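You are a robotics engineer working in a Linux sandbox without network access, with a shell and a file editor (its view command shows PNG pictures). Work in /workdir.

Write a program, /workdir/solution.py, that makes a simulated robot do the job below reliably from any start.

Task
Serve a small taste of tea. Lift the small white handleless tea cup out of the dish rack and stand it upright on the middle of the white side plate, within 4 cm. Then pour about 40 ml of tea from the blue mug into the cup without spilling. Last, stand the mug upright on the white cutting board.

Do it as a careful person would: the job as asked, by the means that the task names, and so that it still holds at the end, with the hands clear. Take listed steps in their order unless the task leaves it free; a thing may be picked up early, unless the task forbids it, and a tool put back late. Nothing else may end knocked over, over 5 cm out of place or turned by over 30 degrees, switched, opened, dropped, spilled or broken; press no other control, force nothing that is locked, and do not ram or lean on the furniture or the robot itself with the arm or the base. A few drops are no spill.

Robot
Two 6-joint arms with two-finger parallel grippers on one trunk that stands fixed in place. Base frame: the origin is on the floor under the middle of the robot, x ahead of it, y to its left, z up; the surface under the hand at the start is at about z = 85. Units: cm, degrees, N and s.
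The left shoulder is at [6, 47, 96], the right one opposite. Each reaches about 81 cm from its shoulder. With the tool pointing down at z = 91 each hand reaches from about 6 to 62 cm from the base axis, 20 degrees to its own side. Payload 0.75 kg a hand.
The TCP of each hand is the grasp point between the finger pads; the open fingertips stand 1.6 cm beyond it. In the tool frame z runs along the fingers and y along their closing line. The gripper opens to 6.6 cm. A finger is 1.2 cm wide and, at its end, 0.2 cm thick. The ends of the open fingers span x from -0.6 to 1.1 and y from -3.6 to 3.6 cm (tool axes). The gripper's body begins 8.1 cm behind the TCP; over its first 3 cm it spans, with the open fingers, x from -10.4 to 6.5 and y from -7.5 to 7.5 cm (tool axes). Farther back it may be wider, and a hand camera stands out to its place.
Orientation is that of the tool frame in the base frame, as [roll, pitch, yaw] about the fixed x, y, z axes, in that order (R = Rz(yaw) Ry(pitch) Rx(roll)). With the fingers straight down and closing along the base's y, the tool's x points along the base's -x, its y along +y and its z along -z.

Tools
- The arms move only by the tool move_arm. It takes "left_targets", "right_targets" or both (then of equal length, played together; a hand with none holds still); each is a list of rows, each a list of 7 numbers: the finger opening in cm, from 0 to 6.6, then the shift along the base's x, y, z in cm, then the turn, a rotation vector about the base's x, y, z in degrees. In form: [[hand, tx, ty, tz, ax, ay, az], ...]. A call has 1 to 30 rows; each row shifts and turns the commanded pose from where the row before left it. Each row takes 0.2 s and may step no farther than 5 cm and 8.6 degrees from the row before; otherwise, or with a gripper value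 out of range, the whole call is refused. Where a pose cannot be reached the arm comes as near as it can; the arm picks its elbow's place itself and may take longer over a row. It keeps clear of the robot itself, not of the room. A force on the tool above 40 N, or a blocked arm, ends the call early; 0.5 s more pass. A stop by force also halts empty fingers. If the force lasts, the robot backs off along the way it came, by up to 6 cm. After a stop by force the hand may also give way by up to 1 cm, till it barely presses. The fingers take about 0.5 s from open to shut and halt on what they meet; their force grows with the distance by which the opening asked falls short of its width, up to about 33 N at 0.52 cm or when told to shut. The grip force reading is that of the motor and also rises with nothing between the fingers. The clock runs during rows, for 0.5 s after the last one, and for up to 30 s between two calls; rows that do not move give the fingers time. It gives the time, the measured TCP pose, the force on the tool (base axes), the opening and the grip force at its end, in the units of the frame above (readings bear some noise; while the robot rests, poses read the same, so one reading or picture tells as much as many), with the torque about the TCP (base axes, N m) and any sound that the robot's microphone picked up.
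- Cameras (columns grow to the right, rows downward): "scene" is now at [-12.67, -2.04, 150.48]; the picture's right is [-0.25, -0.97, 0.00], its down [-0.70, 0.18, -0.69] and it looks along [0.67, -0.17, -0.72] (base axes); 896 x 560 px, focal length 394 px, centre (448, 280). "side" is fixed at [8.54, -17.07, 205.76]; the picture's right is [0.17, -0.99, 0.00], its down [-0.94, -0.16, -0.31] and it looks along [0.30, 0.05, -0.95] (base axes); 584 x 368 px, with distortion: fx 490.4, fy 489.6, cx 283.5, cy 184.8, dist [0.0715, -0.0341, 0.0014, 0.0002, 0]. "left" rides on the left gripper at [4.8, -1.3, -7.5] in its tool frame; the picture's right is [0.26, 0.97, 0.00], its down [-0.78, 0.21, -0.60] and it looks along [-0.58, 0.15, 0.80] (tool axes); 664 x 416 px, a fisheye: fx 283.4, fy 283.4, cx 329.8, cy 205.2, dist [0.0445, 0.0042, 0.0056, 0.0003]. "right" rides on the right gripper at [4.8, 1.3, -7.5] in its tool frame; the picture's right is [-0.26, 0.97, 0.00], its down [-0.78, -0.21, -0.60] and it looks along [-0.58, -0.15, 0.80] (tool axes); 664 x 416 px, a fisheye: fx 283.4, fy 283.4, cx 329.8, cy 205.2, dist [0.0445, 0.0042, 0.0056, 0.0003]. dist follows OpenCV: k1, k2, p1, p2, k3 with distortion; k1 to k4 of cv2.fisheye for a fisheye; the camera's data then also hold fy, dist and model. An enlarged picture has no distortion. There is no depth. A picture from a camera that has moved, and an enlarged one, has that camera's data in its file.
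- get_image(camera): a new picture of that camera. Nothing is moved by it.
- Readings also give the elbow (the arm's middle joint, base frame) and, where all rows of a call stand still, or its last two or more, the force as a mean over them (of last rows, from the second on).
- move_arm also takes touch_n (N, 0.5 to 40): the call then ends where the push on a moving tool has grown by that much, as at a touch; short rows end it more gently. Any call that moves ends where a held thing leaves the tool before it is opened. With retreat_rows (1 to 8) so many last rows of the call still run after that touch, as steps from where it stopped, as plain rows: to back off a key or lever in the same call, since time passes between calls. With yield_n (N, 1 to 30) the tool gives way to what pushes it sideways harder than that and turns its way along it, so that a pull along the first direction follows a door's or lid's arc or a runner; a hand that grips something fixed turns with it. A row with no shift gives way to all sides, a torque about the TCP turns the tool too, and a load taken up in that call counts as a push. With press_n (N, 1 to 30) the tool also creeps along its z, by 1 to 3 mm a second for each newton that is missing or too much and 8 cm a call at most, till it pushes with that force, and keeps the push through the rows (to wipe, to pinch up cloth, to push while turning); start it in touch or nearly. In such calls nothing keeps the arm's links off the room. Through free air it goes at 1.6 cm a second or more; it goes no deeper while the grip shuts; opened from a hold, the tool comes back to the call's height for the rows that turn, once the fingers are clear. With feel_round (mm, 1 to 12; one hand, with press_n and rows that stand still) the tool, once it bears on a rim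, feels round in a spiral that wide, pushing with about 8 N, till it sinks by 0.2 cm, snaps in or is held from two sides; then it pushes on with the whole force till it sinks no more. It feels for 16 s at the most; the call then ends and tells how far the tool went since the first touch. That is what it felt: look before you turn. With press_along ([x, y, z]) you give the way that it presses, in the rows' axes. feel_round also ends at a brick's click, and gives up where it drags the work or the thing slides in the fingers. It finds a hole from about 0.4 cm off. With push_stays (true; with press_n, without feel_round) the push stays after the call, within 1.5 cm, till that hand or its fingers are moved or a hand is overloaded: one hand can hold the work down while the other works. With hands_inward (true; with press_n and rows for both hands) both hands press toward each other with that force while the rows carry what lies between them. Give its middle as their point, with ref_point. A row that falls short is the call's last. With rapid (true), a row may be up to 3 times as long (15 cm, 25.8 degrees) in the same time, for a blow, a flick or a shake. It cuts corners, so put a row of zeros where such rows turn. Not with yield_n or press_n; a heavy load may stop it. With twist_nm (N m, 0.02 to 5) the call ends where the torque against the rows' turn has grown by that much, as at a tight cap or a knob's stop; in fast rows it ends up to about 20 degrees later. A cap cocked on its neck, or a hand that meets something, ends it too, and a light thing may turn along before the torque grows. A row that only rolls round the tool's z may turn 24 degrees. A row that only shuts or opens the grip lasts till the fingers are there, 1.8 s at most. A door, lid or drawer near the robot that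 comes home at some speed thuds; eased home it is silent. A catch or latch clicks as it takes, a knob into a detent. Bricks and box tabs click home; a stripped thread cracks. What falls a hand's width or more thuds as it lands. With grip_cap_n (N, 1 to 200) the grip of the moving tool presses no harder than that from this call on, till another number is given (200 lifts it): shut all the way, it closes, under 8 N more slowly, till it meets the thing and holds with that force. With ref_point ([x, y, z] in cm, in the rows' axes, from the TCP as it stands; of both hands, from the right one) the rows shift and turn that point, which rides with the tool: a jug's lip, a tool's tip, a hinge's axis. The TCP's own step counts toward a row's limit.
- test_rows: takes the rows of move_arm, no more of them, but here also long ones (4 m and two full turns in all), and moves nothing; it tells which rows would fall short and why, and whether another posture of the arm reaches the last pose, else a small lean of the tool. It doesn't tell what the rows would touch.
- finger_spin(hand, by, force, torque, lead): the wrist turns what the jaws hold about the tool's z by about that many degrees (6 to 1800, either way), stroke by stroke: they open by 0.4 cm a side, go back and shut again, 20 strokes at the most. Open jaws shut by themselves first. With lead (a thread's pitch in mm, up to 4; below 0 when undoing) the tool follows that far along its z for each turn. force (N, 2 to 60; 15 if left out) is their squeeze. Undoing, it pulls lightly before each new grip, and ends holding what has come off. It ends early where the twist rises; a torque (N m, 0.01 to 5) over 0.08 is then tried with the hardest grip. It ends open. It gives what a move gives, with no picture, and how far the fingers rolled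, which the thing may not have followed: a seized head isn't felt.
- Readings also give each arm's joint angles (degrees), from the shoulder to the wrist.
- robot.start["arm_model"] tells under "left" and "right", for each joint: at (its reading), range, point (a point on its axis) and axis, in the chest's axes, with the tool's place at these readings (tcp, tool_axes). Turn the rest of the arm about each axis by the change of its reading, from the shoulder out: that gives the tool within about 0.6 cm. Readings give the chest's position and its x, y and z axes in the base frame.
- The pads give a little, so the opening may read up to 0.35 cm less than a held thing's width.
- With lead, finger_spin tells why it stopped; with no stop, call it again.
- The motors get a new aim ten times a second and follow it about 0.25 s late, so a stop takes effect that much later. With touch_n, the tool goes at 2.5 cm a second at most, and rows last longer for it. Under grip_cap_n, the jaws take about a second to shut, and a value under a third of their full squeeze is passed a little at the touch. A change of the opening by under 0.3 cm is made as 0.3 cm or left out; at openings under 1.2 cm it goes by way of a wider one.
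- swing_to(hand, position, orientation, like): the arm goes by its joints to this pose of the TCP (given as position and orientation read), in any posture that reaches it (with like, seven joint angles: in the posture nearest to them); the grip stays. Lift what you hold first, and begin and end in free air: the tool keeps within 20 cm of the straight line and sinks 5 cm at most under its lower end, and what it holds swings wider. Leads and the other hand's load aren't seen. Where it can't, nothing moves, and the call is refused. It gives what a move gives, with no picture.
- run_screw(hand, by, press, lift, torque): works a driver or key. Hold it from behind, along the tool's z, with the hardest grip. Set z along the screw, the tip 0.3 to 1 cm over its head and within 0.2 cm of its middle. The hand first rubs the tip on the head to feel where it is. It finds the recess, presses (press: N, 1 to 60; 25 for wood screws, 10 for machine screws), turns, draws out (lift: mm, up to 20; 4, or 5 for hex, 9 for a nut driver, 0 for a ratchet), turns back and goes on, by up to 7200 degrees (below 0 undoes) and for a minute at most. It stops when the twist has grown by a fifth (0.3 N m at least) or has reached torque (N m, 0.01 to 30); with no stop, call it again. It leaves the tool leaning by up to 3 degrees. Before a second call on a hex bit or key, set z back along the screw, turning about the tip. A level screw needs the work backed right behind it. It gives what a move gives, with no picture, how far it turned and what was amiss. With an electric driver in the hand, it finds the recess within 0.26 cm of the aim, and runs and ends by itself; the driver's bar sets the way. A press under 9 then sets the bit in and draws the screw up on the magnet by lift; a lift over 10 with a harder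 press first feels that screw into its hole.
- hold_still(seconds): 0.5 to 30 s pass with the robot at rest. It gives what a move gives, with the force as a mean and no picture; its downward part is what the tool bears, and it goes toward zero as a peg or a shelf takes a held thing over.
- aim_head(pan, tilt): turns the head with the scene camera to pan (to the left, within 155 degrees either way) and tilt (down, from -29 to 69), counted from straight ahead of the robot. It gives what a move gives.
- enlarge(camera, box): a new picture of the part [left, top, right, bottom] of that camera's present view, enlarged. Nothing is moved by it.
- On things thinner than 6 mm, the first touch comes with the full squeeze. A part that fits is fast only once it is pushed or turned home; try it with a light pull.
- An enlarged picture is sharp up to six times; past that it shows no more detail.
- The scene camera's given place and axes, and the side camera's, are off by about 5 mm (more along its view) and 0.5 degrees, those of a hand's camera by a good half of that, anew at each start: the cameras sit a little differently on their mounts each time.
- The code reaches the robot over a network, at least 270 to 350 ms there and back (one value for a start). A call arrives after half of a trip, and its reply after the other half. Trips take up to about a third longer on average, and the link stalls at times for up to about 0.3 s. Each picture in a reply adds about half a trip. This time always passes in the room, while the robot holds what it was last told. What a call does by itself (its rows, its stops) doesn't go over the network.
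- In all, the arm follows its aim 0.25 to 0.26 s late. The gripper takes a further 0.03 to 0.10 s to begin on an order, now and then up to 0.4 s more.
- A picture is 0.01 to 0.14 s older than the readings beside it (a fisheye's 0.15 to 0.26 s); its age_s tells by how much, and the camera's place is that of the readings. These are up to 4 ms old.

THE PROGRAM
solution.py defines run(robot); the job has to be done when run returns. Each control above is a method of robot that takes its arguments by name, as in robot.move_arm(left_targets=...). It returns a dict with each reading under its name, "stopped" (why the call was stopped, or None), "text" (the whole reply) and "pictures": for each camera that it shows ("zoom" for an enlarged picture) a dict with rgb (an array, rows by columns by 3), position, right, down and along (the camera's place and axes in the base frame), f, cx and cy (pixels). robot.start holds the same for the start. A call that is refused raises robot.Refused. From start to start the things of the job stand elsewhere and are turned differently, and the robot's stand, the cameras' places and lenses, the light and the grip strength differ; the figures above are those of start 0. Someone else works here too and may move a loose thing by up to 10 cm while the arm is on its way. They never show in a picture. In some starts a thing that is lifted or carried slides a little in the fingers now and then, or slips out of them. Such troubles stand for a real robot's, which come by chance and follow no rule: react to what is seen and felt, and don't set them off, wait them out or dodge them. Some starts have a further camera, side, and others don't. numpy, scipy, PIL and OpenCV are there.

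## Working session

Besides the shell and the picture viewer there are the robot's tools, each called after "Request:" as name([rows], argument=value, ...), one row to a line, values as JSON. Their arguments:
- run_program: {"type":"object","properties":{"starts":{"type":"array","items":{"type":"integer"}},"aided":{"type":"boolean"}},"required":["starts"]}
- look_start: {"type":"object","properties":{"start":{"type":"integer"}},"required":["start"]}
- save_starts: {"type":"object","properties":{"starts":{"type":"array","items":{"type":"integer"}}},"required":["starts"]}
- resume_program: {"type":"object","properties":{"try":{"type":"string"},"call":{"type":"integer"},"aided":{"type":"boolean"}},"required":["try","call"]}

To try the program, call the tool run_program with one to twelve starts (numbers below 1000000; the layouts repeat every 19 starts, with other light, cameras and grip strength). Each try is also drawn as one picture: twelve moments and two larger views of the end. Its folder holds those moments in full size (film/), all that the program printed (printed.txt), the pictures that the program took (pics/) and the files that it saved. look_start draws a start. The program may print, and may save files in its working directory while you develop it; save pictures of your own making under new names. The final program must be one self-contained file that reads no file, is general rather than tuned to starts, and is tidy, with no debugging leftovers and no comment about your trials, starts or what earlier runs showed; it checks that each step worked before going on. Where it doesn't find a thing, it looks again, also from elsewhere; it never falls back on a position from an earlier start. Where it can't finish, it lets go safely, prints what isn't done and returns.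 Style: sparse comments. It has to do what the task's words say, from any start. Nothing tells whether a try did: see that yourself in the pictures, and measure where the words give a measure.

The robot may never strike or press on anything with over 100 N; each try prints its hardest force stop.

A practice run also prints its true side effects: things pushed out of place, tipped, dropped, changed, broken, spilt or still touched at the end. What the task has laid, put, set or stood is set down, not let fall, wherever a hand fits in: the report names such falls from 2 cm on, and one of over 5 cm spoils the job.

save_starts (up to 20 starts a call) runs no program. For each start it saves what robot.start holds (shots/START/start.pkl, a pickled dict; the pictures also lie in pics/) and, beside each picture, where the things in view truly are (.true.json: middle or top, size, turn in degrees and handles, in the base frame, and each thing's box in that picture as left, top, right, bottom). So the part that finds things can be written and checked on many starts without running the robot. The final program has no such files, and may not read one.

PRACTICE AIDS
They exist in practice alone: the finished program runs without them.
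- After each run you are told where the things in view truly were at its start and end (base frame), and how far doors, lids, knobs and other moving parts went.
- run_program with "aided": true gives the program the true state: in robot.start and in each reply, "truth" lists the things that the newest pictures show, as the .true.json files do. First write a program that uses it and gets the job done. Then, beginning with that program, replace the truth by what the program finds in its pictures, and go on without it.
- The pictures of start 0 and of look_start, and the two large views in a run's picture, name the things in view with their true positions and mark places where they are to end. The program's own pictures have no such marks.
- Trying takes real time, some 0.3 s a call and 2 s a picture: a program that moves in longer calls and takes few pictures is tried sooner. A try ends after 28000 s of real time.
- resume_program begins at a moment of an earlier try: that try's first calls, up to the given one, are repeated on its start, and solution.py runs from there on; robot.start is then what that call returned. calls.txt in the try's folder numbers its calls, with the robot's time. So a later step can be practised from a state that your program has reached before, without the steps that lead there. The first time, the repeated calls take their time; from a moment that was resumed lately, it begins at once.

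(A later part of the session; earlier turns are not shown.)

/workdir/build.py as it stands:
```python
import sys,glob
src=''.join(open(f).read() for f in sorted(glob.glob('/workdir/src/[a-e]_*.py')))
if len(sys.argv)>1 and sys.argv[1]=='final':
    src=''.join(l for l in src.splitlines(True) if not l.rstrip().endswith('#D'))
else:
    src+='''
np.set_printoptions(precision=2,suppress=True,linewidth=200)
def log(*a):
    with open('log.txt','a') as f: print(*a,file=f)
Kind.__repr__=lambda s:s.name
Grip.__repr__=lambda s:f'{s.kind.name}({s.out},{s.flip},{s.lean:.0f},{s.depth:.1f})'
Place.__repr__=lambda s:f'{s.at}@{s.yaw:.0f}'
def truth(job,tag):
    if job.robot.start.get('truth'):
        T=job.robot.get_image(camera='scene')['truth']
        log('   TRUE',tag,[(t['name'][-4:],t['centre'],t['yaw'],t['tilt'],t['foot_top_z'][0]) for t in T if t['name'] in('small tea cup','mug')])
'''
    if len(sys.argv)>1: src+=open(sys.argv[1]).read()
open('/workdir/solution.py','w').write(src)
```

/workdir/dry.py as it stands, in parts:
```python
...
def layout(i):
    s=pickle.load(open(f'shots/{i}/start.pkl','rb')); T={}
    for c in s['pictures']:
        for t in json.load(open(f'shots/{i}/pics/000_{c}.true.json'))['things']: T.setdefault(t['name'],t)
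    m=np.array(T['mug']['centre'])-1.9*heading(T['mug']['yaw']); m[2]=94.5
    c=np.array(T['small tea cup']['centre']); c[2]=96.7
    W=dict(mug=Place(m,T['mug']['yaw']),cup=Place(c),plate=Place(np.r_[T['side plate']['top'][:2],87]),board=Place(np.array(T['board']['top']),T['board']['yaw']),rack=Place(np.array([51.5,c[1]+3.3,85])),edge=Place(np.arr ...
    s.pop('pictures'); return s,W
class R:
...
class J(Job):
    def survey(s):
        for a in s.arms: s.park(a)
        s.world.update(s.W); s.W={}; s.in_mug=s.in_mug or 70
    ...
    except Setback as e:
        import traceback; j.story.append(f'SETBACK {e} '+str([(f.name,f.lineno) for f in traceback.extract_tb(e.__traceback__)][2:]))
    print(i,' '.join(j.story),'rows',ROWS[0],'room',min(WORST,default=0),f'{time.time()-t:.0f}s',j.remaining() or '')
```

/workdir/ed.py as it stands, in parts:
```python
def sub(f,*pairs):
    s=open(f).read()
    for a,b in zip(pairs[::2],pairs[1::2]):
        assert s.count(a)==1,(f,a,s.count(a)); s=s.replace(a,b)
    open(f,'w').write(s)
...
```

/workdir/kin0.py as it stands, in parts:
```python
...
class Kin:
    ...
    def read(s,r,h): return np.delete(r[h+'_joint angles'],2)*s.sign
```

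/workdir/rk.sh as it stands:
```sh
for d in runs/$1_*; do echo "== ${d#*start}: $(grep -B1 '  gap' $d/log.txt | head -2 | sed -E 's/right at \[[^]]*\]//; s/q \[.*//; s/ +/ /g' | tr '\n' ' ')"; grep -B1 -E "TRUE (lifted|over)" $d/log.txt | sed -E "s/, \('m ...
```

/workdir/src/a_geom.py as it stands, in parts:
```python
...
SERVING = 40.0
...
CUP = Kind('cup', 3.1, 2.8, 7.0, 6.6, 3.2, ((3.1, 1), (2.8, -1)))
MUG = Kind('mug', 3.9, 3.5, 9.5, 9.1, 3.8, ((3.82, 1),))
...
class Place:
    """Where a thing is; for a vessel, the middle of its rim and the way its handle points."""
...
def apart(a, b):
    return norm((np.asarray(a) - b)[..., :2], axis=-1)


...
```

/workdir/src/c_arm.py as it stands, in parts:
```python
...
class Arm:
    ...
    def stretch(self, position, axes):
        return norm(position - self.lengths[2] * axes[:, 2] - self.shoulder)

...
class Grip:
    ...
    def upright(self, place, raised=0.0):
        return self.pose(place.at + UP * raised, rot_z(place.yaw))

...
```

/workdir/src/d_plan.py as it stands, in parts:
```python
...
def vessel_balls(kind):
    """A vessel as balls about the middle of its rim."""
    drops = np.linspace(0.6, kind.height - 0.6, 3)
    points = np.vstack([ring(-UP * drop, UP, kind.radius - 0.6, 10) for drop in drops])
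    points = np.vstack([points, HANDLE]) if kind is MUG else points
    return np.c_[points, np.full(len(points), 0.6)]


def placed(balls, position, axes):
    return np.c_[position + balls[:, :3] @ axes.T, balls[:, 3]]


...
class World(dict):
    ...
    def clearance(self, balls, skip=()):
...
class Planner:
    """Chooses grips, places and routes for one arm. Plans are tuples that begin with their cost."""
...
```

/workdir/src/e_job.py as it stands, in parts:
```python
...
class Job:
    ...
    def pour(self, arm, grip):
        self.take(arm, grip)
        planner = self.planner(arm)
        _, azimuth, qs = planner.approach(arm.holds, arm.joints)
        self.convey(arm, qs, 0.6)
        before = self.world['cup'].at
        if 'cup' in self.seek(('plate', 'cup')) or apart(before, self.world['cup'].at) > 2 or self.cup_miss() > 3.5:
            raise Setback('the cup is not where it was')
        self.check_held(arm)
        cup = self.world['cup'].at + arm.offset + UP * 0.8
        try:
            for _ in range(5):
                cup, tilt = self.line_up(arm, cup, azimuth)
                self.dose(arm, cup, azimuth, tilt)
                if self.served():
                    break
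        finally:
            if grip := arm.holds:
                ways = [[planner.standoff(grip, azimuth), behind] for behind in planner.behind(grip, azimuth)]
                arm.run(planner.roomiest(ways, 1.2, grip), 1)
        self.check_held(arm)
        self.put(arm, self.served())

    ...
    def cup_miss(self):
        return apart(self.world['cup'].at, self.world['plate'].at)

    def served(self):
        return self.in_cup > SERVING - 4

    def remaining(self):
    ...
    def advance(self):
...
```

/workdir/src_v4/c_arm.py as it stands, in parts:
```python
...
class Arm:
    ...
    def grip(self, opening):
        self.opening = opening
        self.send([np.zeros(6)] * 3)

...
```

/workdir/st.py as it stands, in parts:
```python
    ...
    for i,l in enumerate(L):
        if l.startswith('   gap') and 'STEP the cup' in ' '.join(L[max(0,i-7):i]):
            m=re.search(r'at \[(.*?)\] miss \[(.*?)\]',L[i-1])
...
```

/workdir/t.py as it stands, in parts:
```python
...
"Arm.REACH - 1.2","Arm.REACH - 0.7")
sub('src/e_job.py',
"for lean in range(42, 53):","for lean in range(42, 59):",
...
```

```bash
cd /workdir; for s in 1049 1056; do echo == $s; grep -E "^carry|^refuge|SETBACK|STOP|touched|STEP|TRUE (stood|FAKE|taken)|sight|offset|DOSE|^   edge|held" runs/058_start$s/log.txt | sed -E "s/ +/ /g; s/\[ /[/g; s/held \[([^]]*)\].* ([0-9.]+) depth/held \1 g \2 d/; s/[(),']//g; s/STEP the //" | awk '/^ held/{h=h" "$NF; next} {if(h)print "   depths"h; h=""; print}' | cut -c1-170; done
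```

```text
== 1049
 edge 1.4 [25.9 0. 85. ]@0
cup on the middle of the plate
 sight cup [0.19 -0.55 -0.73] [1.78 1.5 57.25] 0.84
 offset [0.34 -0.42 -0.58]
 sight cup [0.2 -0.5 -0.7] [1.77 1.55 57.25] 0.87
 offset [0.34 -0.38 -0.54]
carry cup1321381.1 29.1 [43.1 6. 92. ]@45
 touched [0.03 0.14 0.59]
 TRUE stood [ cup [43.5 6.2 88.5] -43.0 0 85.0 mug [33.6 -1.6 89.7] -42.0 0 85.0]
 edge 1.38 [25.9 0. 85. ]@0
cup on the middle of the plate
 sight cup [-0.32 -0.51 -0.07] [-2.31 -0.88 57.25] 0.77
 offset [-0.49 -0.58 -0.07]
 TRUE taken [ cup [43.4 6.4 91.9] -44.0 1 88.4 mug [33.6 -1.6 89.7] -42.0 0 85.0]
   depths 3.19
carry cup120-103.2 0.9 [35.75 23.5 92.6 ]@10
   depths 3.16 3.13
 TRUE FAKE [ cup [39.9 14.6 92.1] -39.0 1 88.5 mug [33.6 -1.6 89.7] -42.0 0 85.0]
SETBACK fake slide
   depths 3.14
refuge cup120-103.1 6.2 [39.66 13.62 91.93]@5 [42.65 10.45 92. ]@5
   depths 3.09
 touched [0.06 -0.02 -0.11]
 TRUE stood [ cup [42.4 10.9 88.5] -38.0 0 85.0 mug [33.6 -1.6 89.7] -42.0 0 85.0]
 edge 1.39 [25.9 0. 85. ]@0
cup on the middle of the plate
 sight cup [3.69 -1.06 -0.61] [1.82 10.94 56.22] 0.19
 sight cup [1.55 -1.28 -0.58] [4.91 4.64 56.9 ] 0.23
SETBACK the cup is not where it was
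 edge 1.38 [25.9 0. 85. ]@0
cup on the middle of the plate
 sight cup [0.62 -0.44 0.11] [-2.27 0.29 57.25] 0.72
 offset [0.44 -0.41 0.09]
 TRUE taken [ cup [48.5 8.1 92.2] -44.0 11 88.0 mug [33.6 -1.6 89.7] -42.0 0 85.0]
   depths 3.2
carry cup270-103.2 1.0 [35.75 23.5 92.6 ]@350
   depths 3.14 3.15 2.5 2.49
 TRUE FAKE [ cup [36.9 22.1 92.1] -51.0 6 88.1 mug [33.6 -1.6 89.7] -42.0 0 85.0]
SETBACK fake slide
   depths 2.5
 touched [0.03 -0.1 -0.19]
 TRUE stood [ cup [36.7 22.2 89.1] -50.0 0 85.6 mug [33.6 -1.6 89.7] -42.0 0 85.0]
 edge 1.38 [25.9 0. 85. ]@0
tea in the cup
 sight mug [-0.53 -0.34 -0.16] [-2.94 1.09 57.21] 0.83
 offset [-0.76 -0.25 -0.14]
 TRUE taken [ cup [36.7 22.2 89.1] -50.0 0 85.6 mug [33.6 -1.4 92.7] -44.0 1 87.8]
   depths 3.73 3.64 3.69 3.55 3.62 3.65 3.67 3.66
DOSE tea 62.7 wanted 24.0 peak 79.8 tilt 62.5 poured 31.8 total 31.8 lag -1.7
   depths 3.63
DOSE tea 31.0 wanted 6.4 peak 80.0 tilt 61.9 poured 5.9 total 37.7 lag -1.8
   depths 3.22
carry mug120-103.2 22.0 [33.4 0. 94.5]@-300
   depths 3.25 2.98 3.01
 touched [0.19 -0.12 -0.13]
 TRUE stood [ cup [36.7 22.2 89.1] -50.0 0 85.6 mug [34.1 2.5 89.7] 55.0 0 85.0]
 edge 1.39 [25.9 0. 85. ]@0
mug on the board
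 sight mug [0.12 -0.59 0.03] [-0.76 2.91 57.22] 0.82
 offset [0.07 -0.42 0.21]
 TRUE taken [ cup [36.7 22.2 89.1] -50.0 0 85.6 mug [33.4 2.6 93.1] 65.0 2 88.2]
   depths 3.77
carry mug-148-103.8 0.9 [40.5 -36.5 95.6]@0
   depths 3.73 3.72
 TRUE FAKE [ cup [36.7 22.2 89.1] -50.0 0 85.6 mug [35.3 -5.2 93.6] 54.0 3 88.6]
SETBACK fake slide
   depths 3.71
 touched [0.11 0.06 -0.05]
 TRUE stood [ cup [36.7 22.2 89.1] -50.0 0 85.6 mug [35.2 -4.9 89.7] 55.0 0 85.0]
 edge 1.39 [25.9 0. 85. ]@0
mug on the board
 sight mug [0.01 -0.65 0.13] [0.2 2.74 57.23] 0.82
 offset [0.03 -0.45 0.28]
 TRUE taken [ cup [36.7 22.2 89.1] -50.0 0 85.6 mug [34.2 -4.7 93.1] 68.0 4 87.9]
   depths 3.85
carry mug-126-103.8 1.0 [40.5 -36.5 95.6]@0
   depths 3.75 3.75 3.75 3.79 3.76 3.77 3.78
 touched [0.12 0.06 0. ]
 TRUE stood [ cup [36.7 22.2 89.1] -50.0 0 85.6 mug [41.9 -35.8 90.8] 18.0 0 86.1]
 edge 1.38 [25.9 0. 85. ]@0
== 1056
 edge 1.37 [26. 0. 85.]@0
cup on the middle of the plate
 sight cup [-0.38 -1.1 -0.74] [5.88 -3.77 56.87] 0.9
 offset [0.1 -1.41 -0.59]
 sight cup [-0.37 -0.99 -0.5 ] [6.07 -3.72 56.86] 0.81
 offset [0.09 -1.27 -0.42]
carry cup1321411.3 32.4 [31.5 11. 92. ]@345
 touched [-0.15 0.23 0.23]
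 TRUE stood [ cup [31.4 11.2 88.5] -93.0 0 85.0 mug [34.2 2.6 89.7] 149.0 0 85.0]
 edge 1.36 [26. 0. 85.]@0
cup on the middle of the plate
 sight cup [-0.94 -0.17 0.79] [2.55 3.14 57.16] 0.89
 offset [-0.77 0.02 0.88]
 TRUE taken [ cup [31.2 11.3 92.1] -91.0 5 88.3 mug [34.2 2.6 89.7] 149.0 0 85.0]
   depths 3.38
carry cup180-103.4 0.9 [37.25 25.25 92.6 ]@20
   depths -0.42
SETBACK the cup has slid in the fingers
   depths -0.42
refuge cup180-10-0.4 3.5 [31.79 13.76 92.88]@4 [31.32 11.24 92. ]@4
 touched [0.01 -0.03 -0.2 ]
 TRUE stood [ cup [31.3 11.9 88.5] -78.0 0 85.0 mug [34.2 2.6 89.7] 149.0 0 85.0]
 edge 1.37 [26. 0. 85.]@0
cup on the middle of the plate
 sight cup [-0.99 -0.14 0.82] [2.74 3.13 57.15] 0.88
 offset [-0.78 0.11 0.95]
 TRUE taken [ cup [31.1 12.1 92.1] -74.0 1 88.5 mug [34.2 2.6 89.7] 149.0 0 85.0]
   depths 2.9
carry cup180-102.9 0.9 [38. 26. 92.6]@20
   depths 2.81
 TRUE FAKE [ cup [32.5 14.8 92.5] -70.0 1 88.9 mug [34.2 2.6 89.7] 149.0 0 85.0]
SETBACK fake slide
   depths 2.82
refuge cup180-102.8 4.1 [32.17 14.83 92.95]@4 [31.7 12.23 92. ]@4
 touched [0.08 -0.1 -0.46]
 TRUE stood [ cup [31.6 12.6 88.5] -66.0 0 85.0 mug [34.2 2.6 89.7] 149.0 0 85.0]
 edge 1.36 [26. 0. 85.]@0
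cup on the middle of the plate
 sight cup [-0.94 -0.18 0.83] [2.33 3.32 57.16] 0.86
 offset [-0.76 0.07 0.94]
 TRUE taken [ cup [31.3 12.8 92.2] -64.0 3 88.5 mug [34.2 2.6 89.7] 149.0 0 85.0]
   depths 3.22
carry cup180-103.2 0.9 [37.75 26.5 92.6 ]@20
   depths 3.18 2.86 3.13 2.96
 touched [0.11 -0.23 -0.38]
 TRUE stood [ cup [37.4 27.0 89.1] -36.0 0 85.6 mug [34.2 2.6 89.7] 149.0 0 85.0]
 edge 1.37 [26. 0. 85.]@0
tea in the cup
 sight mug [-0.22 -0.37 1.3 ] [1.69 3.89 57.14] 0.76
 offset [-0.1 -0.09 1.06]
 TRUE taken [ cup [37.4 27.0 89.1] -36.0 0 85.6 mug [34.4 3.0 92.9] 153.0 5 87.8]
   depths 3.84 3.73 3.37 3.25 3.21 3.3 3.34 3.38
DOSE tea 76.6 wanted 24.0 peak 77.2 tilt 59.4 poured 29.6 total 29.6 lag -1.1
   depths 3.28
DOSE tea 47.0 wanted 8.1 peak 77.7 tilt 59.1 poured 5.2 total 34.7 lag -0.6
   depths 3.3
DOSE tea 41.9 wanted 6.0 peak 78.7 tilt 59.1 poured 5.9 total 40.6 lag -0.8
   depths 3.3
carry mug-60-103.3 22.6 [33.5 0. 94.5]@-190
   depths 3.34 2.73 1.99
SETBACK the mug has slid in the fingers
   depths 1.99
 touched [0.15 -0.11 0.41]
 TRUE stood [ cup [37.4 27.0 89.1] -36.0 0 85.6 mug [34.0 4.3 89.7] -148.0 0 85.0]
 edge 1.37 [26. 0. 85.]@0
mug on the board
 sight mug [-0.03 -1.13 0.04] [5.03 -0.17 57.08] 0.83
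 offset [0.33 -1.14 0.02]
 TRUE taken [ cup [37.4 27.0 89.1] -36.0 0 85.6 mug [34.0 4.9 93.2] -145.0 9 87.5]
   depths 3.77
carry mug60-103.8 1.0 [35. -34. 95.6]@180
   depths 0.89
 TRUE FAKE [ cup [37.4 27.0 89.1] -36.0 0 85.6 mug [34.1 2.0 91.0] -149.0 7 85.5]
SETBACK fake slide
   depths 0.9
 touched [-0.02 0.14 -0.01]
 TRUE stood [ cup [37.4 27.0 89.1] -36.0 0 85.6 mug [34.0 1.6 89.7] -151.0 0 85.0]
 edge 1.37 [26. 0. 85.]@0
mug on the board
 sight mug [-0.13 -0.96 0.18] [4.45 0.15 57.13] 0.84
 offset [0.18 -0.95 0.12]
 TRUE taken [ cup [37.4 27.0 89.1] -36.0 0 85.6 mug [33.8 1.5 93.1] -147.0 1 88.2]
   depths 3.89
carry mug60-103.9 0.9 [35. -34. 95.6]@180
   depths 3.86 3.84 3.86 3.85 3.86 3.87 3.89 3.85 3.88
 touched [0.22 -0.08 -0.33]
 TRUE stood [ cup [37.4 27.0 89.1] -36.0 0 85.6 mug [33.0 -34.6 90.8] -177.0 0 86.1]
 edge 1.37 [26. 0. 85.]@0
```

```bash
cd /workdir; cat > t_far.py <<'E'

_hand=Planner.handovers
def handovers(self,kind,turns):
    o=_hand(self,kind,turns)
    return [(c,p) for c,p in o if p.at[1]<=-8] if kind is MUG else o
Planner.handovers=handovers
_stand=Job.stand
def stand(self,arm,place):
    log('   STRETCH',arm.stretch(*arm.holds.upright(place))); _stand(self,arm,place); truth(self,'stood')
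Job.stand=stand
_clasp=Job.clasp
def clasp(self,arm,grip,place,lead):
    log('   STRETCH',arm.stretch(*grip.upright(place))); r=_clasp(self,arm,grip,place,lead); truth(self,'clasped'); return r
Job.clasp=clasp
E
python3 build.py t_far.py
```

```text
(no output)
```

Request:
run_program(starts=[1042,1046,1045], aided=true)

```text
start 1042: the program ran to its end; ended at 267 s after 169 calls; force stops 0; side effects: none; picture: runs/059_start1042/film.png
truly, at the start (base frame, cm): small tea cup middle [58.0, -2.8, 93.2], turned -90.0 degrees; side plate top [36.2, 11.1, 85.6], turned -3.0 degrees; mug middle [33.0, -6.9, 89.7], turned 178.0 degrees; board top [37.4, -34.0, 86.1], turned -4.0 degrees; beaded rice bowl middle [62.1, -11.3, 123.6], turned -60.0 degrees; plastic board middle [37.4, -34.0, 85.5], turned -4.0 degrees; beaded rice bowl middle [60.3, -12.8, 92.8], turned -90.0 degrees; dish rack middle [63.0, 0.8, 106.0], turned -90.0 degrees
truly, at the end (base frame, cm): small tea cup middle [37.1, 10.2, 89.1], turned -59.0 degrees; side plate top [36.2, 11.1, 85.6], turned -3.0 degrees; mug middle [35.0, -33.1, 90.8], turned 148.0 degrees; board top [37.4, -34.0, 86.1], turned -4.0 degrees; plastic board middle [37.4, -34.0, 85.5], turned -4.0 degrees; scrubbing brush middle [63.0, -52.7, 89.2], turned -90.0 degrees
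truly, parts that move: rice cooker heat dial turns from 210 (shut) to 0 (open) degrees: 210 at the start, 210 to 210 on the way, 210 at the end
Done: about 38 ml in the cup.

start 1046: the program ran to its end; ended at 526 s after 330 calls; force stops 0; side effects: none; picture: runs/059_start1046/film.png
truly, at the start (base frame, cm): small tea cup middle [58.0, -2.8, 93.2], turned -90.0 degrees; side plate top [37.9, 15.4, 85.6], turned 179.0 degrees; mug middle [38.6, -3.5, 89.7], turned 166.0 degrees; board top [37.0, -31.0, 86.1], turned -90.0 degrees; side plate middle [37.9, 15.4, 86.0], turned 179.0 degrees; beaded rice bowl middle [62.1, -11.3, 123.6], turned -60.0 degrees; plastic board middle [37.0, -31.0, 85.5], turned -90.0 degrees; dish rack middle [63.0, 0.8, 106.0], turned -90.0 degrees; cream soup bowl middle [60.2, 6.5, 97.8], turned -90.0 degrees; cream soup bowl middle [60.2, 6.4, 96.4], turned -90.0 degrees; cream soup bowl middle [60.2, 6.5, 95.1], turned -90.0 degrees; cream soup bowl middle [60.3, 6.5, 93.7], turned -90.0 degrees; cream soup bowl middle [60.3, 6.5, 92.4], turned -90.0 degrees; beaded rice bowl middle [60.3, -12.8, 92.8], turned -90.0 degrees
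truly, at the end (base frame, cm): small tea cup middle [37.3, 14.4, 89.1], turned -65.0 degrees; side plate top [37.9, 15.4, 85.6], turned 179.0 degrees; mug middle [35.4, -29.9, 90.8], turned 123.0 degrees; board top [37.0, -31.0, 86.1], turned -90.0 degrees; plastic board middle [37.0, -31.0, 85.5], turned -90.0 degrees
truly, parts that move: rice cooker heat dial turns from 210 (shut) to 0 (open) degrees: 210 at the start, 210 to 210 on the way, 210 at the end
Done: about 38 ml in the cup.

start 1045: the program ran to its end; ended at 384 s after 236 calls; force stops 0; side effects: none; picture: runs/059_start1045/film.png
truly, at the start (base frame, cm): small tea cup middle [58.0, -7.8, 93.2], turned -90.0 degrees; side plate top [35.0, 9.1, 85.6], turned 176.0 degrees; mug middle [32.2, -12.5, 89.7], turned 132.0 degrees; board top [38.1, -39.7, 86.1], turned -94.0 degrees; beaded rice bowl middle [62.1, -16.3, 123.6], turned -60.0 degrees; dish rack middle [63.0, -4.2, 106.0], turned -90.0 degrees; plastic board middle [38.1, -39.7, 85.5], turned -94.0 degrees; beaded rice bowl middle [60.3, -17.8, 92.8], turned -90.0 degrees; cream soup bowl middle [60.2, 1.5, 97.8], turned -90.0 degrees; cream soup bowl middle [60.2, 1.4, 96.4], turned -90.0 degrees; side plate middle [35.0, 9.1, 86.0], turned 176.0 degrees; cream soup bowl middle [60.2, 1.5, 95.1], turned -90.0 degrees; cream soup bowl middle [60.3, 1.5, 93.7], turned -90.0 degrees
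truly, at the end (base frame, cm): small tea cup middle [35.0, 8.4, 89.1], turned -53.0 degrees; side plate top [35.0, 9.1, 85.6], turned 176.0 degrees; mug middle [36.6, -37.5, 90.8], turned 116.0 degrees; board top [38.1, -39.7, 86.1], turned -94.0 degrees; plastic board middle [38.1, -39.7, 85.5], turned -94.0 degrees
truly, parts that move: rice cooker heat dial turns from 210 (shut) to 0 (open) degrees: 210 at the start, 210 to 210 on the way, 210 at the end; left store cupboard door turns from 0 (shut) to 108 (open) degrees: 0 at the start, 0 to 0 on the way, 0 at the end
Setback: the mug has slid in the fingers
Done: about 41 ml in the cup.
```

```bash
cd /workdir; cat > lg2.sh <<'E'
#!/bin/bash
grep -E "^carry|^refuge|^pour plan|SETBACK|STOP|touched|STEP|TRUE (stood|FAKE|taken|clasped)|STRETCH|DOSE|held${2:+|$2}" runs/$1/log.txt | sed -E "s/ +/ /g; s/\[ /[/g; s/held \[([^]]*)\].* ([0-9.]+) depth/held \1 g \2 d/; s/[()']//g; s/STEP the //; s/(STRETCH [0-9]+\.[0-9]).*/\1/" | awk '/^ held/{h=h" "$NF; next} {if(h)print "   depths"h; h=""; print}' | cut -c1-170
E
chmod +x lg2.sh; for s in 1042 1046 1045; do echo == $s; ./lg2.sh 059_start$s | sed -n '/^tea/,$p'; done
```

```text
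== 1042
tea in the cup
pour plan 23.5 mug-60,-1,0,3.8
 STRETCH 59.3
 TRUE clasped [ cup, [37.1, 10.2, 89.1], -59.0, 0, 85.6, mug, [32.7, -6.8, 89.9], 177.0, 5, 84.6]
 TRUE taken [ cup, [37.1, 10.2, 89.1], -59.0, 0, 85.6, mug, [33.3, -7.8, 91.9], 180.0, 13, 85.9]
   depths 3.45 3.16 3.09 3.07 3.06 3.41 3.06
DOSE tea 66.2 wanted 24.0 peak 79.1 tilt 61.2 poured 22.9 total 22.9 lag 0.2
   depths 3.08
DOSE tea 43.3 wanted 13.3 peak 81.2 tilt 61.3 poured 14.0 total 36.9 lag -0.2
   depths 3.06
carry mug-60,-1,0,3.1 49.7 [29.4 -8. 94.5]@-191
   depths 3.15 2.83 2.71
 STRETCH 58.7
 touched [0.07 -0.01 0.03]
 TRUE stood [ cup, [37.1, 10.2, 89.1], -59.0, 0, 85.6, mug, [28.7, -7.9, 89.7], 172.0, 0, 85.0]
mug on the board
 STRETCH 50.4
 TRUE clasped [ cup, [37.1, 10.2, 89.1], -59.0, 0, 85.6, mug, [28.5, -7.6, 89.9], 170.0, 4, 84.7]
 TRUE taken [ cup, [37.1, 10.2, 89.1], -59.0, 0, 85.6, mug, [28.4, -7.7, 93.5], 169.0, 4, 88.3]
   depths 3.83
carry mug-60,1,0,3.8 1.0 [36.5 -33.5 95.6]@150
   depths 3.76 3.75 3.71 3.71 3.64 3.69
 STRETCH 38.3
 touched [0.04 0.02 -0.04]
 TRUE stood [ cup, [37.1, 10.2, 89.1], -59.0, 0, 85.6, mug, [35.0, -33.1, 90.8], 148.0, 0, 86.1]
== 1046
tea in the cup
pour plan 44.8 mug-60,-1,0,3.8
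 STRETCH 58.9
 TRUE clasped [ cup, [37.3, 14.4, 89.1], -65.0, 0, 85.6, mug, [38.2, -3.3, 89.8], 165.0, 4, 84.7]
 TRUE taken [ cup, [37.3, 14.4, 89.1], -65.0, 0, 85.6, mug, [38.4, -4.0, 93.2], 164.0, 10, 87.2]
   depths 3.82 3.99 3.82 3.78 3.8 3.75 3.91
DOSE tea 67.3 wanted 24.0 peak 78.9 tilt 59.1 poured 16.3 total 16.3 lag 1.6
   depths 3.78 3.8
DOSE tea 51.1 wanted 18.5 peak 82.2 tilt 58.2 poured 20.0 total 36.2 lag 1.0
   depths 3.72
carry mug-60,-1,0,3.7 35.3 [31. -8. 94.5]@-193
   depths 3.73 3.94 3.84 3.73
 STRETCH 57.9
 touched [0.2 -0.03 0.13]
 TRUE stood [ cup, [37.3, 14.4, 89.1], -65.0, 0, 85.6, mug, [28.9, -7.5, 89.7], 152.0, 0, 85.0]
mug on the board
 STRETCH 50.2
 TRUE clasped [ cup, [37.3, 14.4, 89.1], -65.0, 0, 85.6, mug, [28.8, -8.2, 89.8], 160.0, 1, 85.0]
 TRUE taken [ cup, [37.3, 14.4, 89.1], -65.0, 0, 85.6, mug, [28.8, -8.2, 93.1], 160.0, 2, 88.2]
   depths 3.93
carry mug-148,-1,0,3.9 0.9 [37.5 -31. 95.6]@120
   depths 3.81 3.86 3.85 3.88 3.86 3.88
 STRETCH 40.1
 touched [0.18 -0.01 -0.03]
 TRUE stood [ cup, [37.3, 14.4, 89.1], -65.0, 0, 85.6, mug, [35.5, -30.1, 90.8], 130.0, 0, 86.1]
tea in the cup
pour plan inf None
 STRETCH 39.5
 TRUE clasped [ cup, [37.3, 14.4, 89.1], -65.0, 0, 85.6, mug, [35.3, -30.6, 90.9], 135.0, 0, 86.1]
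 TRUE taken [ cup, [37.3, 14.4, 89.1], -65.0, 0, 85.6, mug, [35.3, -30.6, 94.3], 135.0, 0, 89.6]
   depths 4.12
carry mug-170,-1,0,4.1 47.5 [31. -8. 94.5]@189
   depths 4.09 4.07 4.05 4.05 4.03 4.06
 STRETCH 50.8
 touched [0.03 0.06 0.14]
 TRUE stood [ cup, [37.3, 14.4, 89.1], -65.0, 0, 85.6, mug, [28.7, -8.9, 89.7], -172.0, 0, 85.0]
tea in the cup
pour plan 10.4 mug-75,-1,0,3.8
 STRETCH 58.4
 TRUE clasped [ cup, [37.3, 14.4, 89.1], -65.0, 0, 85.6, mug, [28.4, -9.1, 89.9], -176.0, 3, 84.8]
 TRUE taken [ cup, [37.3, 14.4, 89.1], -65.0, 0, 85.6, mug, [28.6, -9.9, 93.5], -175.0, 10, 87.8]
   depths 3.49 3.5 3.48 3.51 3.41 3.48 3.47 3.45
DOSE tea 32.7 wanted 6.0 peak 82.2 tilt 59.3 poured 1.5 total 37.7 lag 2.5
   depths 3.47
carry mug-75,-1,0,3.5 44.7 [31. -8. 94.5]@-193
   depths 3.45 3.5 3.48 3.44
 STRETCH 58.4
 touched [0.04 -0.09 0.17]
 TRUE stood [ cup, [37.3, 14.4, 89.1], -65.0, 0, 85.6, mug, [28.9, -8.1, 89.7], 164.0, 0, 85.0]
mug on the board
 STRETCH 50.7
 TRUE clasped [ cup, [37.3, 14.4, 89.1], -65.0, 0, 85.6, mug, [28.7, -8.5, 89.8], 168.0, 1, 85.0]
 TRUE taken [ cup, [37.3, 14.4, 89.1], -65.0, 0, 85.6, mug, [28.8, -8.5, 93.3], 167.0, 0, 88.5]
   depths 3.69
carry mug-148,-1,0,3.7 1.0 [37.5 -31. 95.6]@120
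   depths 3.66 3.62 3.68 3.65 3.66 3.67
 STRETCH 40.3
 touched [0.09 -0.03 -0.07]
 TRUE stood [ cup, [37.3, 14.4, 89.1], -65.0, 0, 85.6, mug, [35.4, -29.9, 90.8], 123.0, 0, 86.1]
== 1045
tea in the cup
pour plan inf None
 STRETCH 48.0
 TRUE clasped [ cup, [35.0, 8.4, 89.1], -53.0, 0, 85.6, mug, [32.2, -13.0, 90.0], 138.0, 3, 84.9]
 TRUE taken [ cup, [35.0, 8.4, 89.1], -53.0, 0, 85.6, mug, [32.2, -13.0, 93.5], 138.0, 2, 88.5]
   depths 3.94
carry mug-126,-1,0,3.9 60.1 [30.6 -8. 94.5]@189
   depths 3.89 3.87
 STRETCH 51.3
 touched [0. 0.01 -0.08]
 TRUE stood [ cup, [35.0, 8.4, 89.1], -53.0, 0, 85.6, mug, [28.7, -9.2, 89.7], -164.0, 0, 85.0]
tea in the cup
pour plan 23.1 mug-75,-1,0,3.8
 STRETCH 58.8
 TRUE clasped [ cup, [35.0, 8.4, 89.1], -53.0, 0, 85.6, mug, [28.7, -9.2, 89.9], -165.0, 3, 84.8]
 TRUE taken [ cup, [35.0, 8.4, 89.1], -53.0, 0, 85.6, mug, [29.1, -10.3, 93.5], -165.0, 12, 87.8]
   depths 3.81 3.71 3.69 3.64 3.7 3.69
DOSE tea 74.3 wanted 24.0 peak 77.6 tilt 59.3 poured 26.6 total 26.6 lag -0.5
   depths 3.63
DOSE tea 47.7 wanted 10.5 peak 78.8 tilt 59.4 poured 8.9 total 35.5 lag -0.4
   depths 3.63
DOSE tea 38.8 wanted 6.0 peak 79.5 tilt 59.6 poured 5.2 total 40.6 lag -0.5
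   depths 3.58
carry mug-75,-1,0,3.6 52.5 [30.6 -8. 94.5]@-192
   depths 3.04 2.77
 STRETCH 58.9
 touched [0.04 -0.07 0.27]
 TRUE stood [ cup, [35.0, 8.4, 89.1], -53.0, 0, 85.6, mug, [29.5, -8.2, 89.7], 172.0, 0, 85.0]
mug on the board
 STRETCH 50.0
 TRUE clasped [ cup, [35.0, 8.4, 89.1], -53.0, 0, 85.6, mug, [29.1, -8.1, 89.9], 164.0, 3, 84.8]
 TRUE taken [ cup, [35.0, 8.4, 89.1], -53.0, 0, 85.6, mug, [29.2, -8.2, 93.4], 165.0, 3, 88.4]
   depths 4.42
carry mug-60,1,0,4.4 1.1 [38.5 -39. 95.6]@150
   depths 4.3 4.35 1.03
SETBACK the mug has slid in the fingers
   depths 1.02
refuge mug-60,1,0,1.0 3.6 [33.85 -20.68 94.18]@168 [34.49 -17.98 94.5 ]@168
 STRETCH 45.2
 touched [0.11 0.09 0.36]
 TRUE stood [ cup, [35.0, 8.4, 89.1], -53.0, 0, 85.6, mug, [32.0, -17.8, 89.7], 148.0, 0, 85.0]
mug on the board
 STRETCH 44.6
 TRUE clasped [ cup, [35.0, 8.4, 89.1], -53.0, 0, 85.6, mug, [31.9, -17.7, 89.7], 145.0, 0, 85.0]
 TRUE taken [ cup, [35.0, 8.4, 89.1], -53.0, 0, 85.6, mug, [31.9, -17.7, 92.1], 146.0, 2, 87.1]
   depths 2.6
carry mug-60,1,0,2.6 0.9 [38.5 -39. 95.6]@120
   depths 2.63 2.58 2.67 2.66 2.63
 STRETCH 39.1
 touched [0.11 0.04 0.02]
 TRUE stood [ cup, [35.0, 8.4, 89.1], -53.0, 0, 85.6, mug, [36.6, -37.5, 90.8], 116.0, 0, 86.1]
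```

```bash
cd /workdir; python3 - <<'E'
from ed import *
sub('src/e_job.py',"""                if self.served():
                    break
""","""                if self.served(3.5):
                    break
""","""    def served(self):
        return self.in_cup > SERVING - 4
""","""    def served(self, shortfall=5.5):
        return self.in_cup > SERVING - shortfall
""")
E
python3 build.py; (timeout 560 python3 dry.py -j21 0 1 2 3 4 5 6 7 8 9 0 0 16 > /tmp/a.txt 2>&1 & timeout 560 python3 dry.py -j22 -mcup 10 11 12 13 14 15 16 17 18 4 5 7 8 > /tmp/b.txt 2>&1; wait; cat /tmp/a.txt /tmp/b.txt | sed -E 's/rows.*\) ([0-9]+s)/\1/' | cut -c1-300)
```

```text
0 <54.8> r:cup(132,1,L42)->36,9@20/52.0 <49.4> r:mug(-82,1)->31,-5@-154/52.7 <56.2> l:mug(-90,-1)->31,-5@169/57.0 <50.5> r:mug(148,-1)->39,-39@120/36.3 11s 
1 <57.2> r:cup(132,1,L42)->37,14@20/57.2 <53.5> r:mug(82,-1)->32,-1@-165/52.2 <53.8> l:mug(-60,-1)->32,-1@170/53.7 <51.5> r:mug(60,1)->37,-31@150/34.9 14s 
2 <54.6> r:cup(132,1,L42)->38,11@20/55.1 <40.5> r:mug(148,-1)->33,-5@-153/54.2 <55.8> l:mug(-90,-1)->33,-4@168/56.7 <49.1> r:mug(60,1)->41,-46@120/35.2 13s 
3 <53.4> r:cup(132,1,L42)->36,12@20/53.5 <51.4> r:mug(104,1)->32,-4@27/53.3 <56.9> l:mug(90,-1)->33,-5@28/56.9 <50.8> r:mug(-82,-1)->41,-43@-30/37.4 13s 
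4 <57.1> r:cup(132,1,L42)->44,5@60/55.1 <54.2> l:cup(90,-1)->35,24@70/37.3 <55.2> l:mug(-120,-1)->33,0@-51/54.8 <53.3> r:mug(-104,1)->41,-37@-90/36.7 13s 
5 <55.9> r:cup(132,1,L42)->32,5@-30/54.4 <47.8> l:cup(210,-1)->34,21@-10/39.4 <56.2> l:mug(120,-1)->33,1@61/54.0 <54.0> r:mug(-126,-1)->38,-41@0/33.9 14s 
6 <57.5> r:cup(132,1,L42)->36,16@20/57.4 <54.5> r:mug(-60,1)->33,-2@-137/54.2 <54.1> l:mug(-105,-1)->32,-1@-50/56.7 <53.8> r:mug(-126,1)->41,-42@-90/37.1 14s 
7 <57.9> r:cup(132,1,L42)->34,-0@15/43.1 <54.0> l:cup(150,-1)->38,18@30/43.0 <46.7> r:mug(170,1)->34,-0@29/53.7 <52.9> l:mug(90,-1)->33,-0@31/52.9 <53.7> r:mug(170,1)->41,-34@0/37.9 19s 
8 <56.4> r:cup(132,1,L42)->33,6@0/49.0 <48.5> l:cup(60,1)->35,24@20/38.6 <57.8> l:mug(-120,-1)->34,2@-51/54.2 <53.7> r:mug(-104,1)->48,-41@-90/41.8 14s 
9 <56.0> r:cup(132,1,L42)->38,15@20/57.1 <50.0> r:mug(-60,1)->33,-1@-134/54.5 <53.9> l:mug(-105,-1)->33,-0@-50/56.0 <53.9> r:mug(-126,1)->39,-41@-90/34.9 15s 
0 <54.2> r:cup(132,1,L42)->34,10@20/51.9 <47.9> r:mug(-126,-1)->31,-6@-169/53.4 <57.3> l:mug(-75,-1)->31,-7@167/57.6 <49.3> r:mug(148,-1)->37,-39@120/35.4 12s 
0 <55.0> r:cup(132,1,L42)->35,9@20/52.1 <47.0> r:mug(-148,-1)->30,-5@-154/54.1 <56.5> l:mug(-90,-1)->31,-6@168/57.3 <47.7> r:mug(104,-1)->38,-40@120/33.8 11s 
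16 <57.2> r:cup(132,1,L42)->37,11@10/53.8 <52.1> r:mug(148,-1)->33,-5@-152/53.8 <56.2> l:mug(-90,-1)->32,-5@166/57.1 <53.8> r:mug(-170,-1)->38,-34@120/39.1 15s 
10 <56.6> r:cup(132,1,L42)->36,14@20/55.8 <51.6> r:mug(104,1)->32,-3@27/54.1 <55.3> l:mug(90,-1)->33,-3@29/55.3 <52.9> r:mug(-60,-1)->41,-41@-30/38.6 13s 
11 <57.8> r:cup(132,1,L42)->32,11@0/54.3 [cup>37,9@4] <48.9> l:cup(120,-1)->37,24@20/37.9 <53.7> l:mug(-60,-1)->33,-1@171/53.3 <53.0> r:mug(60,-1)->35,-34@150/32.3 13s 
12 <56.7> r:cup(132,1,L42)->40,10@20/53.9 <53.1> r:mug(-60,-1)->33,-4@13/51.8 <55.6> l:mug(105,-1)->32,-4@-12/55.9 <50.5> r:mug(-60,-1)->37,-39@-60/33.1 15s 
13 <57.8> r:cup(132,1,L42)->33,3@-15/49.7 [cup>40,1@344] <55.3> l:cup(150,-1)->39,19@0/42.7 <49.3> r:mug(82,-1)->34,0@-165/54.4 <52.4> l:mug(-60,-1)->34,1@170/52.3 <53.7> r:mug(82,-1)->39,-34@120/35.7 18s 
14 <53.7> r:cup(132,1,L42)->34,1@15/43.1 [cup>41,2@15] <55.2> l:cup(120,1)->38,18@20/42.6 <38.4> r:mug(82,-1)->34,1@-164/54.3 <53.2> l:mug(-60,-1)->34,0@169/53.1 <53.6> r:mug(60,1)->41,-47@120/35.2 17s 
15 <57.8> r:cup(132,1,L55)->34,3@-45/53.8 [cup>29,8@303] <47.5> l:cup(270,-1)->37,22@-40/41.8 <53.2> r:mug(60,1)->34,1@-165/53.9 <53.0> l:mug(-60,-1)->33,-0@170/52.9 <53.9> r:mug(82,-1)->40,-36@120/36.3 18s 
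16 <57.1> r:cup(132,1,L42)->36,11@20/53.7 <53.9> r:mug(-82,1)->32,-5@-153/52.8 <56.6> l:mug(-90,-1)->31,-4@169/56.1 <53.5> r:mug(-170,-1)->37,-34@120/38.1 15s 
17 <57.1> r:cup(132,1,L42)->34,2@15/44.3 [cup>39,5@4] <54.0> l:cup(150,-1)->39,25@20/39.5 <45.9> r:mug(148,1)->34,-1@44/53.6 <53.8> l:mug(75,-1)->33,-0@91/54.1 <53.5> r:mug(126,1)->41,-37@60/36.4 20s 
18 <57.1> r:cup(132,1,L42)->38,15@20/57.0 <51.3> r:mug(148,1)->33,-2@13/53.8 <53.5> l:mug(105,-1)->33,-3@27/54.9 <51.7> r:mug(-104,-1)->44,-39@-30/38.9 15s 
4 <56.5> r:cup(132,1,L42)->43,7@45/55.1 [cup>46,14@54] <51.4> l:cup(120,-1)->35,23@50/38.0 <55.9> l:mug(-120,-1)->33,1@-49/54.8 <53.7> r:mug(-104,1)->40,-37@-90/35.5 13s 
5 <57.2> r:cup(132,1,L42)->32,6@-30/52.7 [cup>41,7@323] <51.1> l:cup(150,-1)->35,21@-20/38.3 <56.5> l:mug(120,-1)->34,1@59/53.8 <53.9> r:mug(-148,-1)->38,-40@0/33.3 13s 
7 <57.7> r:cup(132,1,L42)->33,0@15/43.4 [cup>36,-6@19] <51.4> r:cup(150,1)->33,0@30/54.6 <52.9> l:cup(90,-1)->37,17@50/42.1 <46.2> r:mug(170,1)->33,0@30/53.8 <52.7> l:mug(90,-1)->33,-0@30/52.7 <53.8> r:mug(170,1)->40,-34@0/37.2 23s 
8 <57.4> r:cup(132,1,L42)->32,7@0/50.1 [cup>31,-4@-3] <54.1> l:cup(120,-1)->35,24@20/36.9 <57.8> l:mug(-120,-1)->34,1@-51/54.9 <54.1> r:mug(-104,1)->47,-39@-90/41.5 18s 
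```

```bash
cd /workdir; cat > scan.py <<'E'
import sys
L=int(sys.argv[1]); xs=eval(sys.argv[2]); ys=eval(sys.argv[3]); sys.argv=sys.argv[:1]
src=open('dry.py').read(); exec(src[:src.index('args=[')])
for x in xs:
    for y in ys:
        R.start,W=layout(L); j=J(R); j.W=W; j.story=[]; JOB[0]=j; WORST.clear()
        W['cup']=Place(np.array([x,y,92.])); j.survey()
        if j.world.clearance(placed(vessel_balls(CUP),W['cup'].at,np.eye(3)),('cup','counter'))<.1 or apart(W['cup'].at,j.world['plate'].at)<13: continue
        try:
            for k in range(3):
                j.survey()
                if j.cup_miss()<2.7: break
                j.advance()
        except Setback as e: j.story.append(f'SETBACK {e}')
        print(L,x,y,' '.join(j.story),flush=True)
E
(timeout 570 python3 scan.py 4 "(44,46,48.3)" "(-6,-3,0,3,6,10,14)" > /tmp/a.txt 2>&1 & timeout 570 python3 scan.py 7 "(29,40,44)" "(-10,-7,-4,0,4,8)" > /tmp/b.txt 2>&1; wait; cat /tmp/a.txt /tmp/b.txt | cut -c1-200)
```

```text
4 44 -6 <54.6> r:cup(240,1)->41,0@30/57.9 <57.3> l:cup(90,-1)->36,24@50/37.5
4 44 -3 <56.8> r:cup(240,1)->41,0@30/57.9 <57.3> l:cup(90,-1)->36,24@50/37.5
4 44 0 <59.0> l:cup(120,-1)->36,24@10/37.6
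4 44 3 <56.8> l:cup(120,-1)->36,24@10/37.6
4 44 6 <54.6> l:cup(120,-1)->36,24@10/37.6
4 44 10 <51.9> l:cup(120,-1)->36,24@10/37.6
4 46 -6 <56.0> r:cup(240,1)->41,0@30/57.9 <57.3> l:cup(90,-1)->36,24@50/37.5
4 46 -3 <58.1> r:cup(240,1)->41,0@30/57.9 <57.3> l:cup(90,-1)->36,24@50/37.5
4 46 0 <60.2> l:cup(120,-1)->36,24@10/37.6
4 46 3 <58.1> l:cup(120,-1)->36,24@10/37.6
4 46 6 <56.0> l:cup(120,-1)->36,24@10/37.6
4 46 10 <53.9> l:cup(180,-1)->36,24@0/38.2
4 46 14 <51.3> l:cup(180,-1)->36,24@0/38.2
4 48.3 -6 <58.3> r:cup(270,-1)->41,0@0/57.9 <57.3> l:cup(120,-1)->36,24@20/37.5
4 48.3 -3 <60.3> r:cup(270,-1)->41,0@0/57.9 <57.3> l:cup(120,-1)->36,24@20/37.5
4 48.3 0 <55.9> l:cup(210,-1,L25)->36,24@10/32.0
4 48.3 3 <55.4> l:cup(240,-1,L25)->36,24@0/32.9
4 48.3 6 <58.3> l:cup(90,1)->36,24@-40/40.5
4 48.3 10 <59.5> l:cup(270,-1)->36,24@-10/41.6
4 48.3 14 <56.9> l:cup(270,-1)->36,24@-10/41.6
7 29 -10 <43.0> r:cup(210,1)->34,0@0/53.5 <53.1> l:cup(120,1)->38,18@20/42.6
7 29 -7 <57.3> l:cup(120,-1)->38,18@20/42.6
7 29 -4 <54.6> l:cup(120,-1)->38,18@20/42.6
7 29 0 <52.7> l:cup(180,-1)->38,18@20/44.2
7 29 4 <53.2> l:cup(300,1)->38,18@20/48.2
7 40 -7 <51.4> r:cup(210,-1)->34,0@15/53.2 <54.0> l:cup(150,-1)->38,18@30/43.4
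7 40 -4 <54.6> r:cup(180,1)->34,0@15/54.0 <54.0> l:cup(150,-1)->38,18@30/43.4
7 40 0 <56.6> l:cup(120,-1)->38,18@10/42.7
7 40 4 <53.5> l:cup(120,-1)->38,18@10/42.7
7 44 -7 <54.7> r:cup(180,-1)->34,0@45/53.2 <54.0> l:cup(120,-1)->38,18@60/43.4
7 44 -4 <56.1> r:cup(210,-1)->34,0@15/53.2 <54.0> l:cup(150,-1)->38,18@30/43.4
7 44 0 <59.0> l:cup(120,-1)->38,18@10/42.7
7 44 4 <56.0> l:cup(120,-1)->38,18@10/42.7
```

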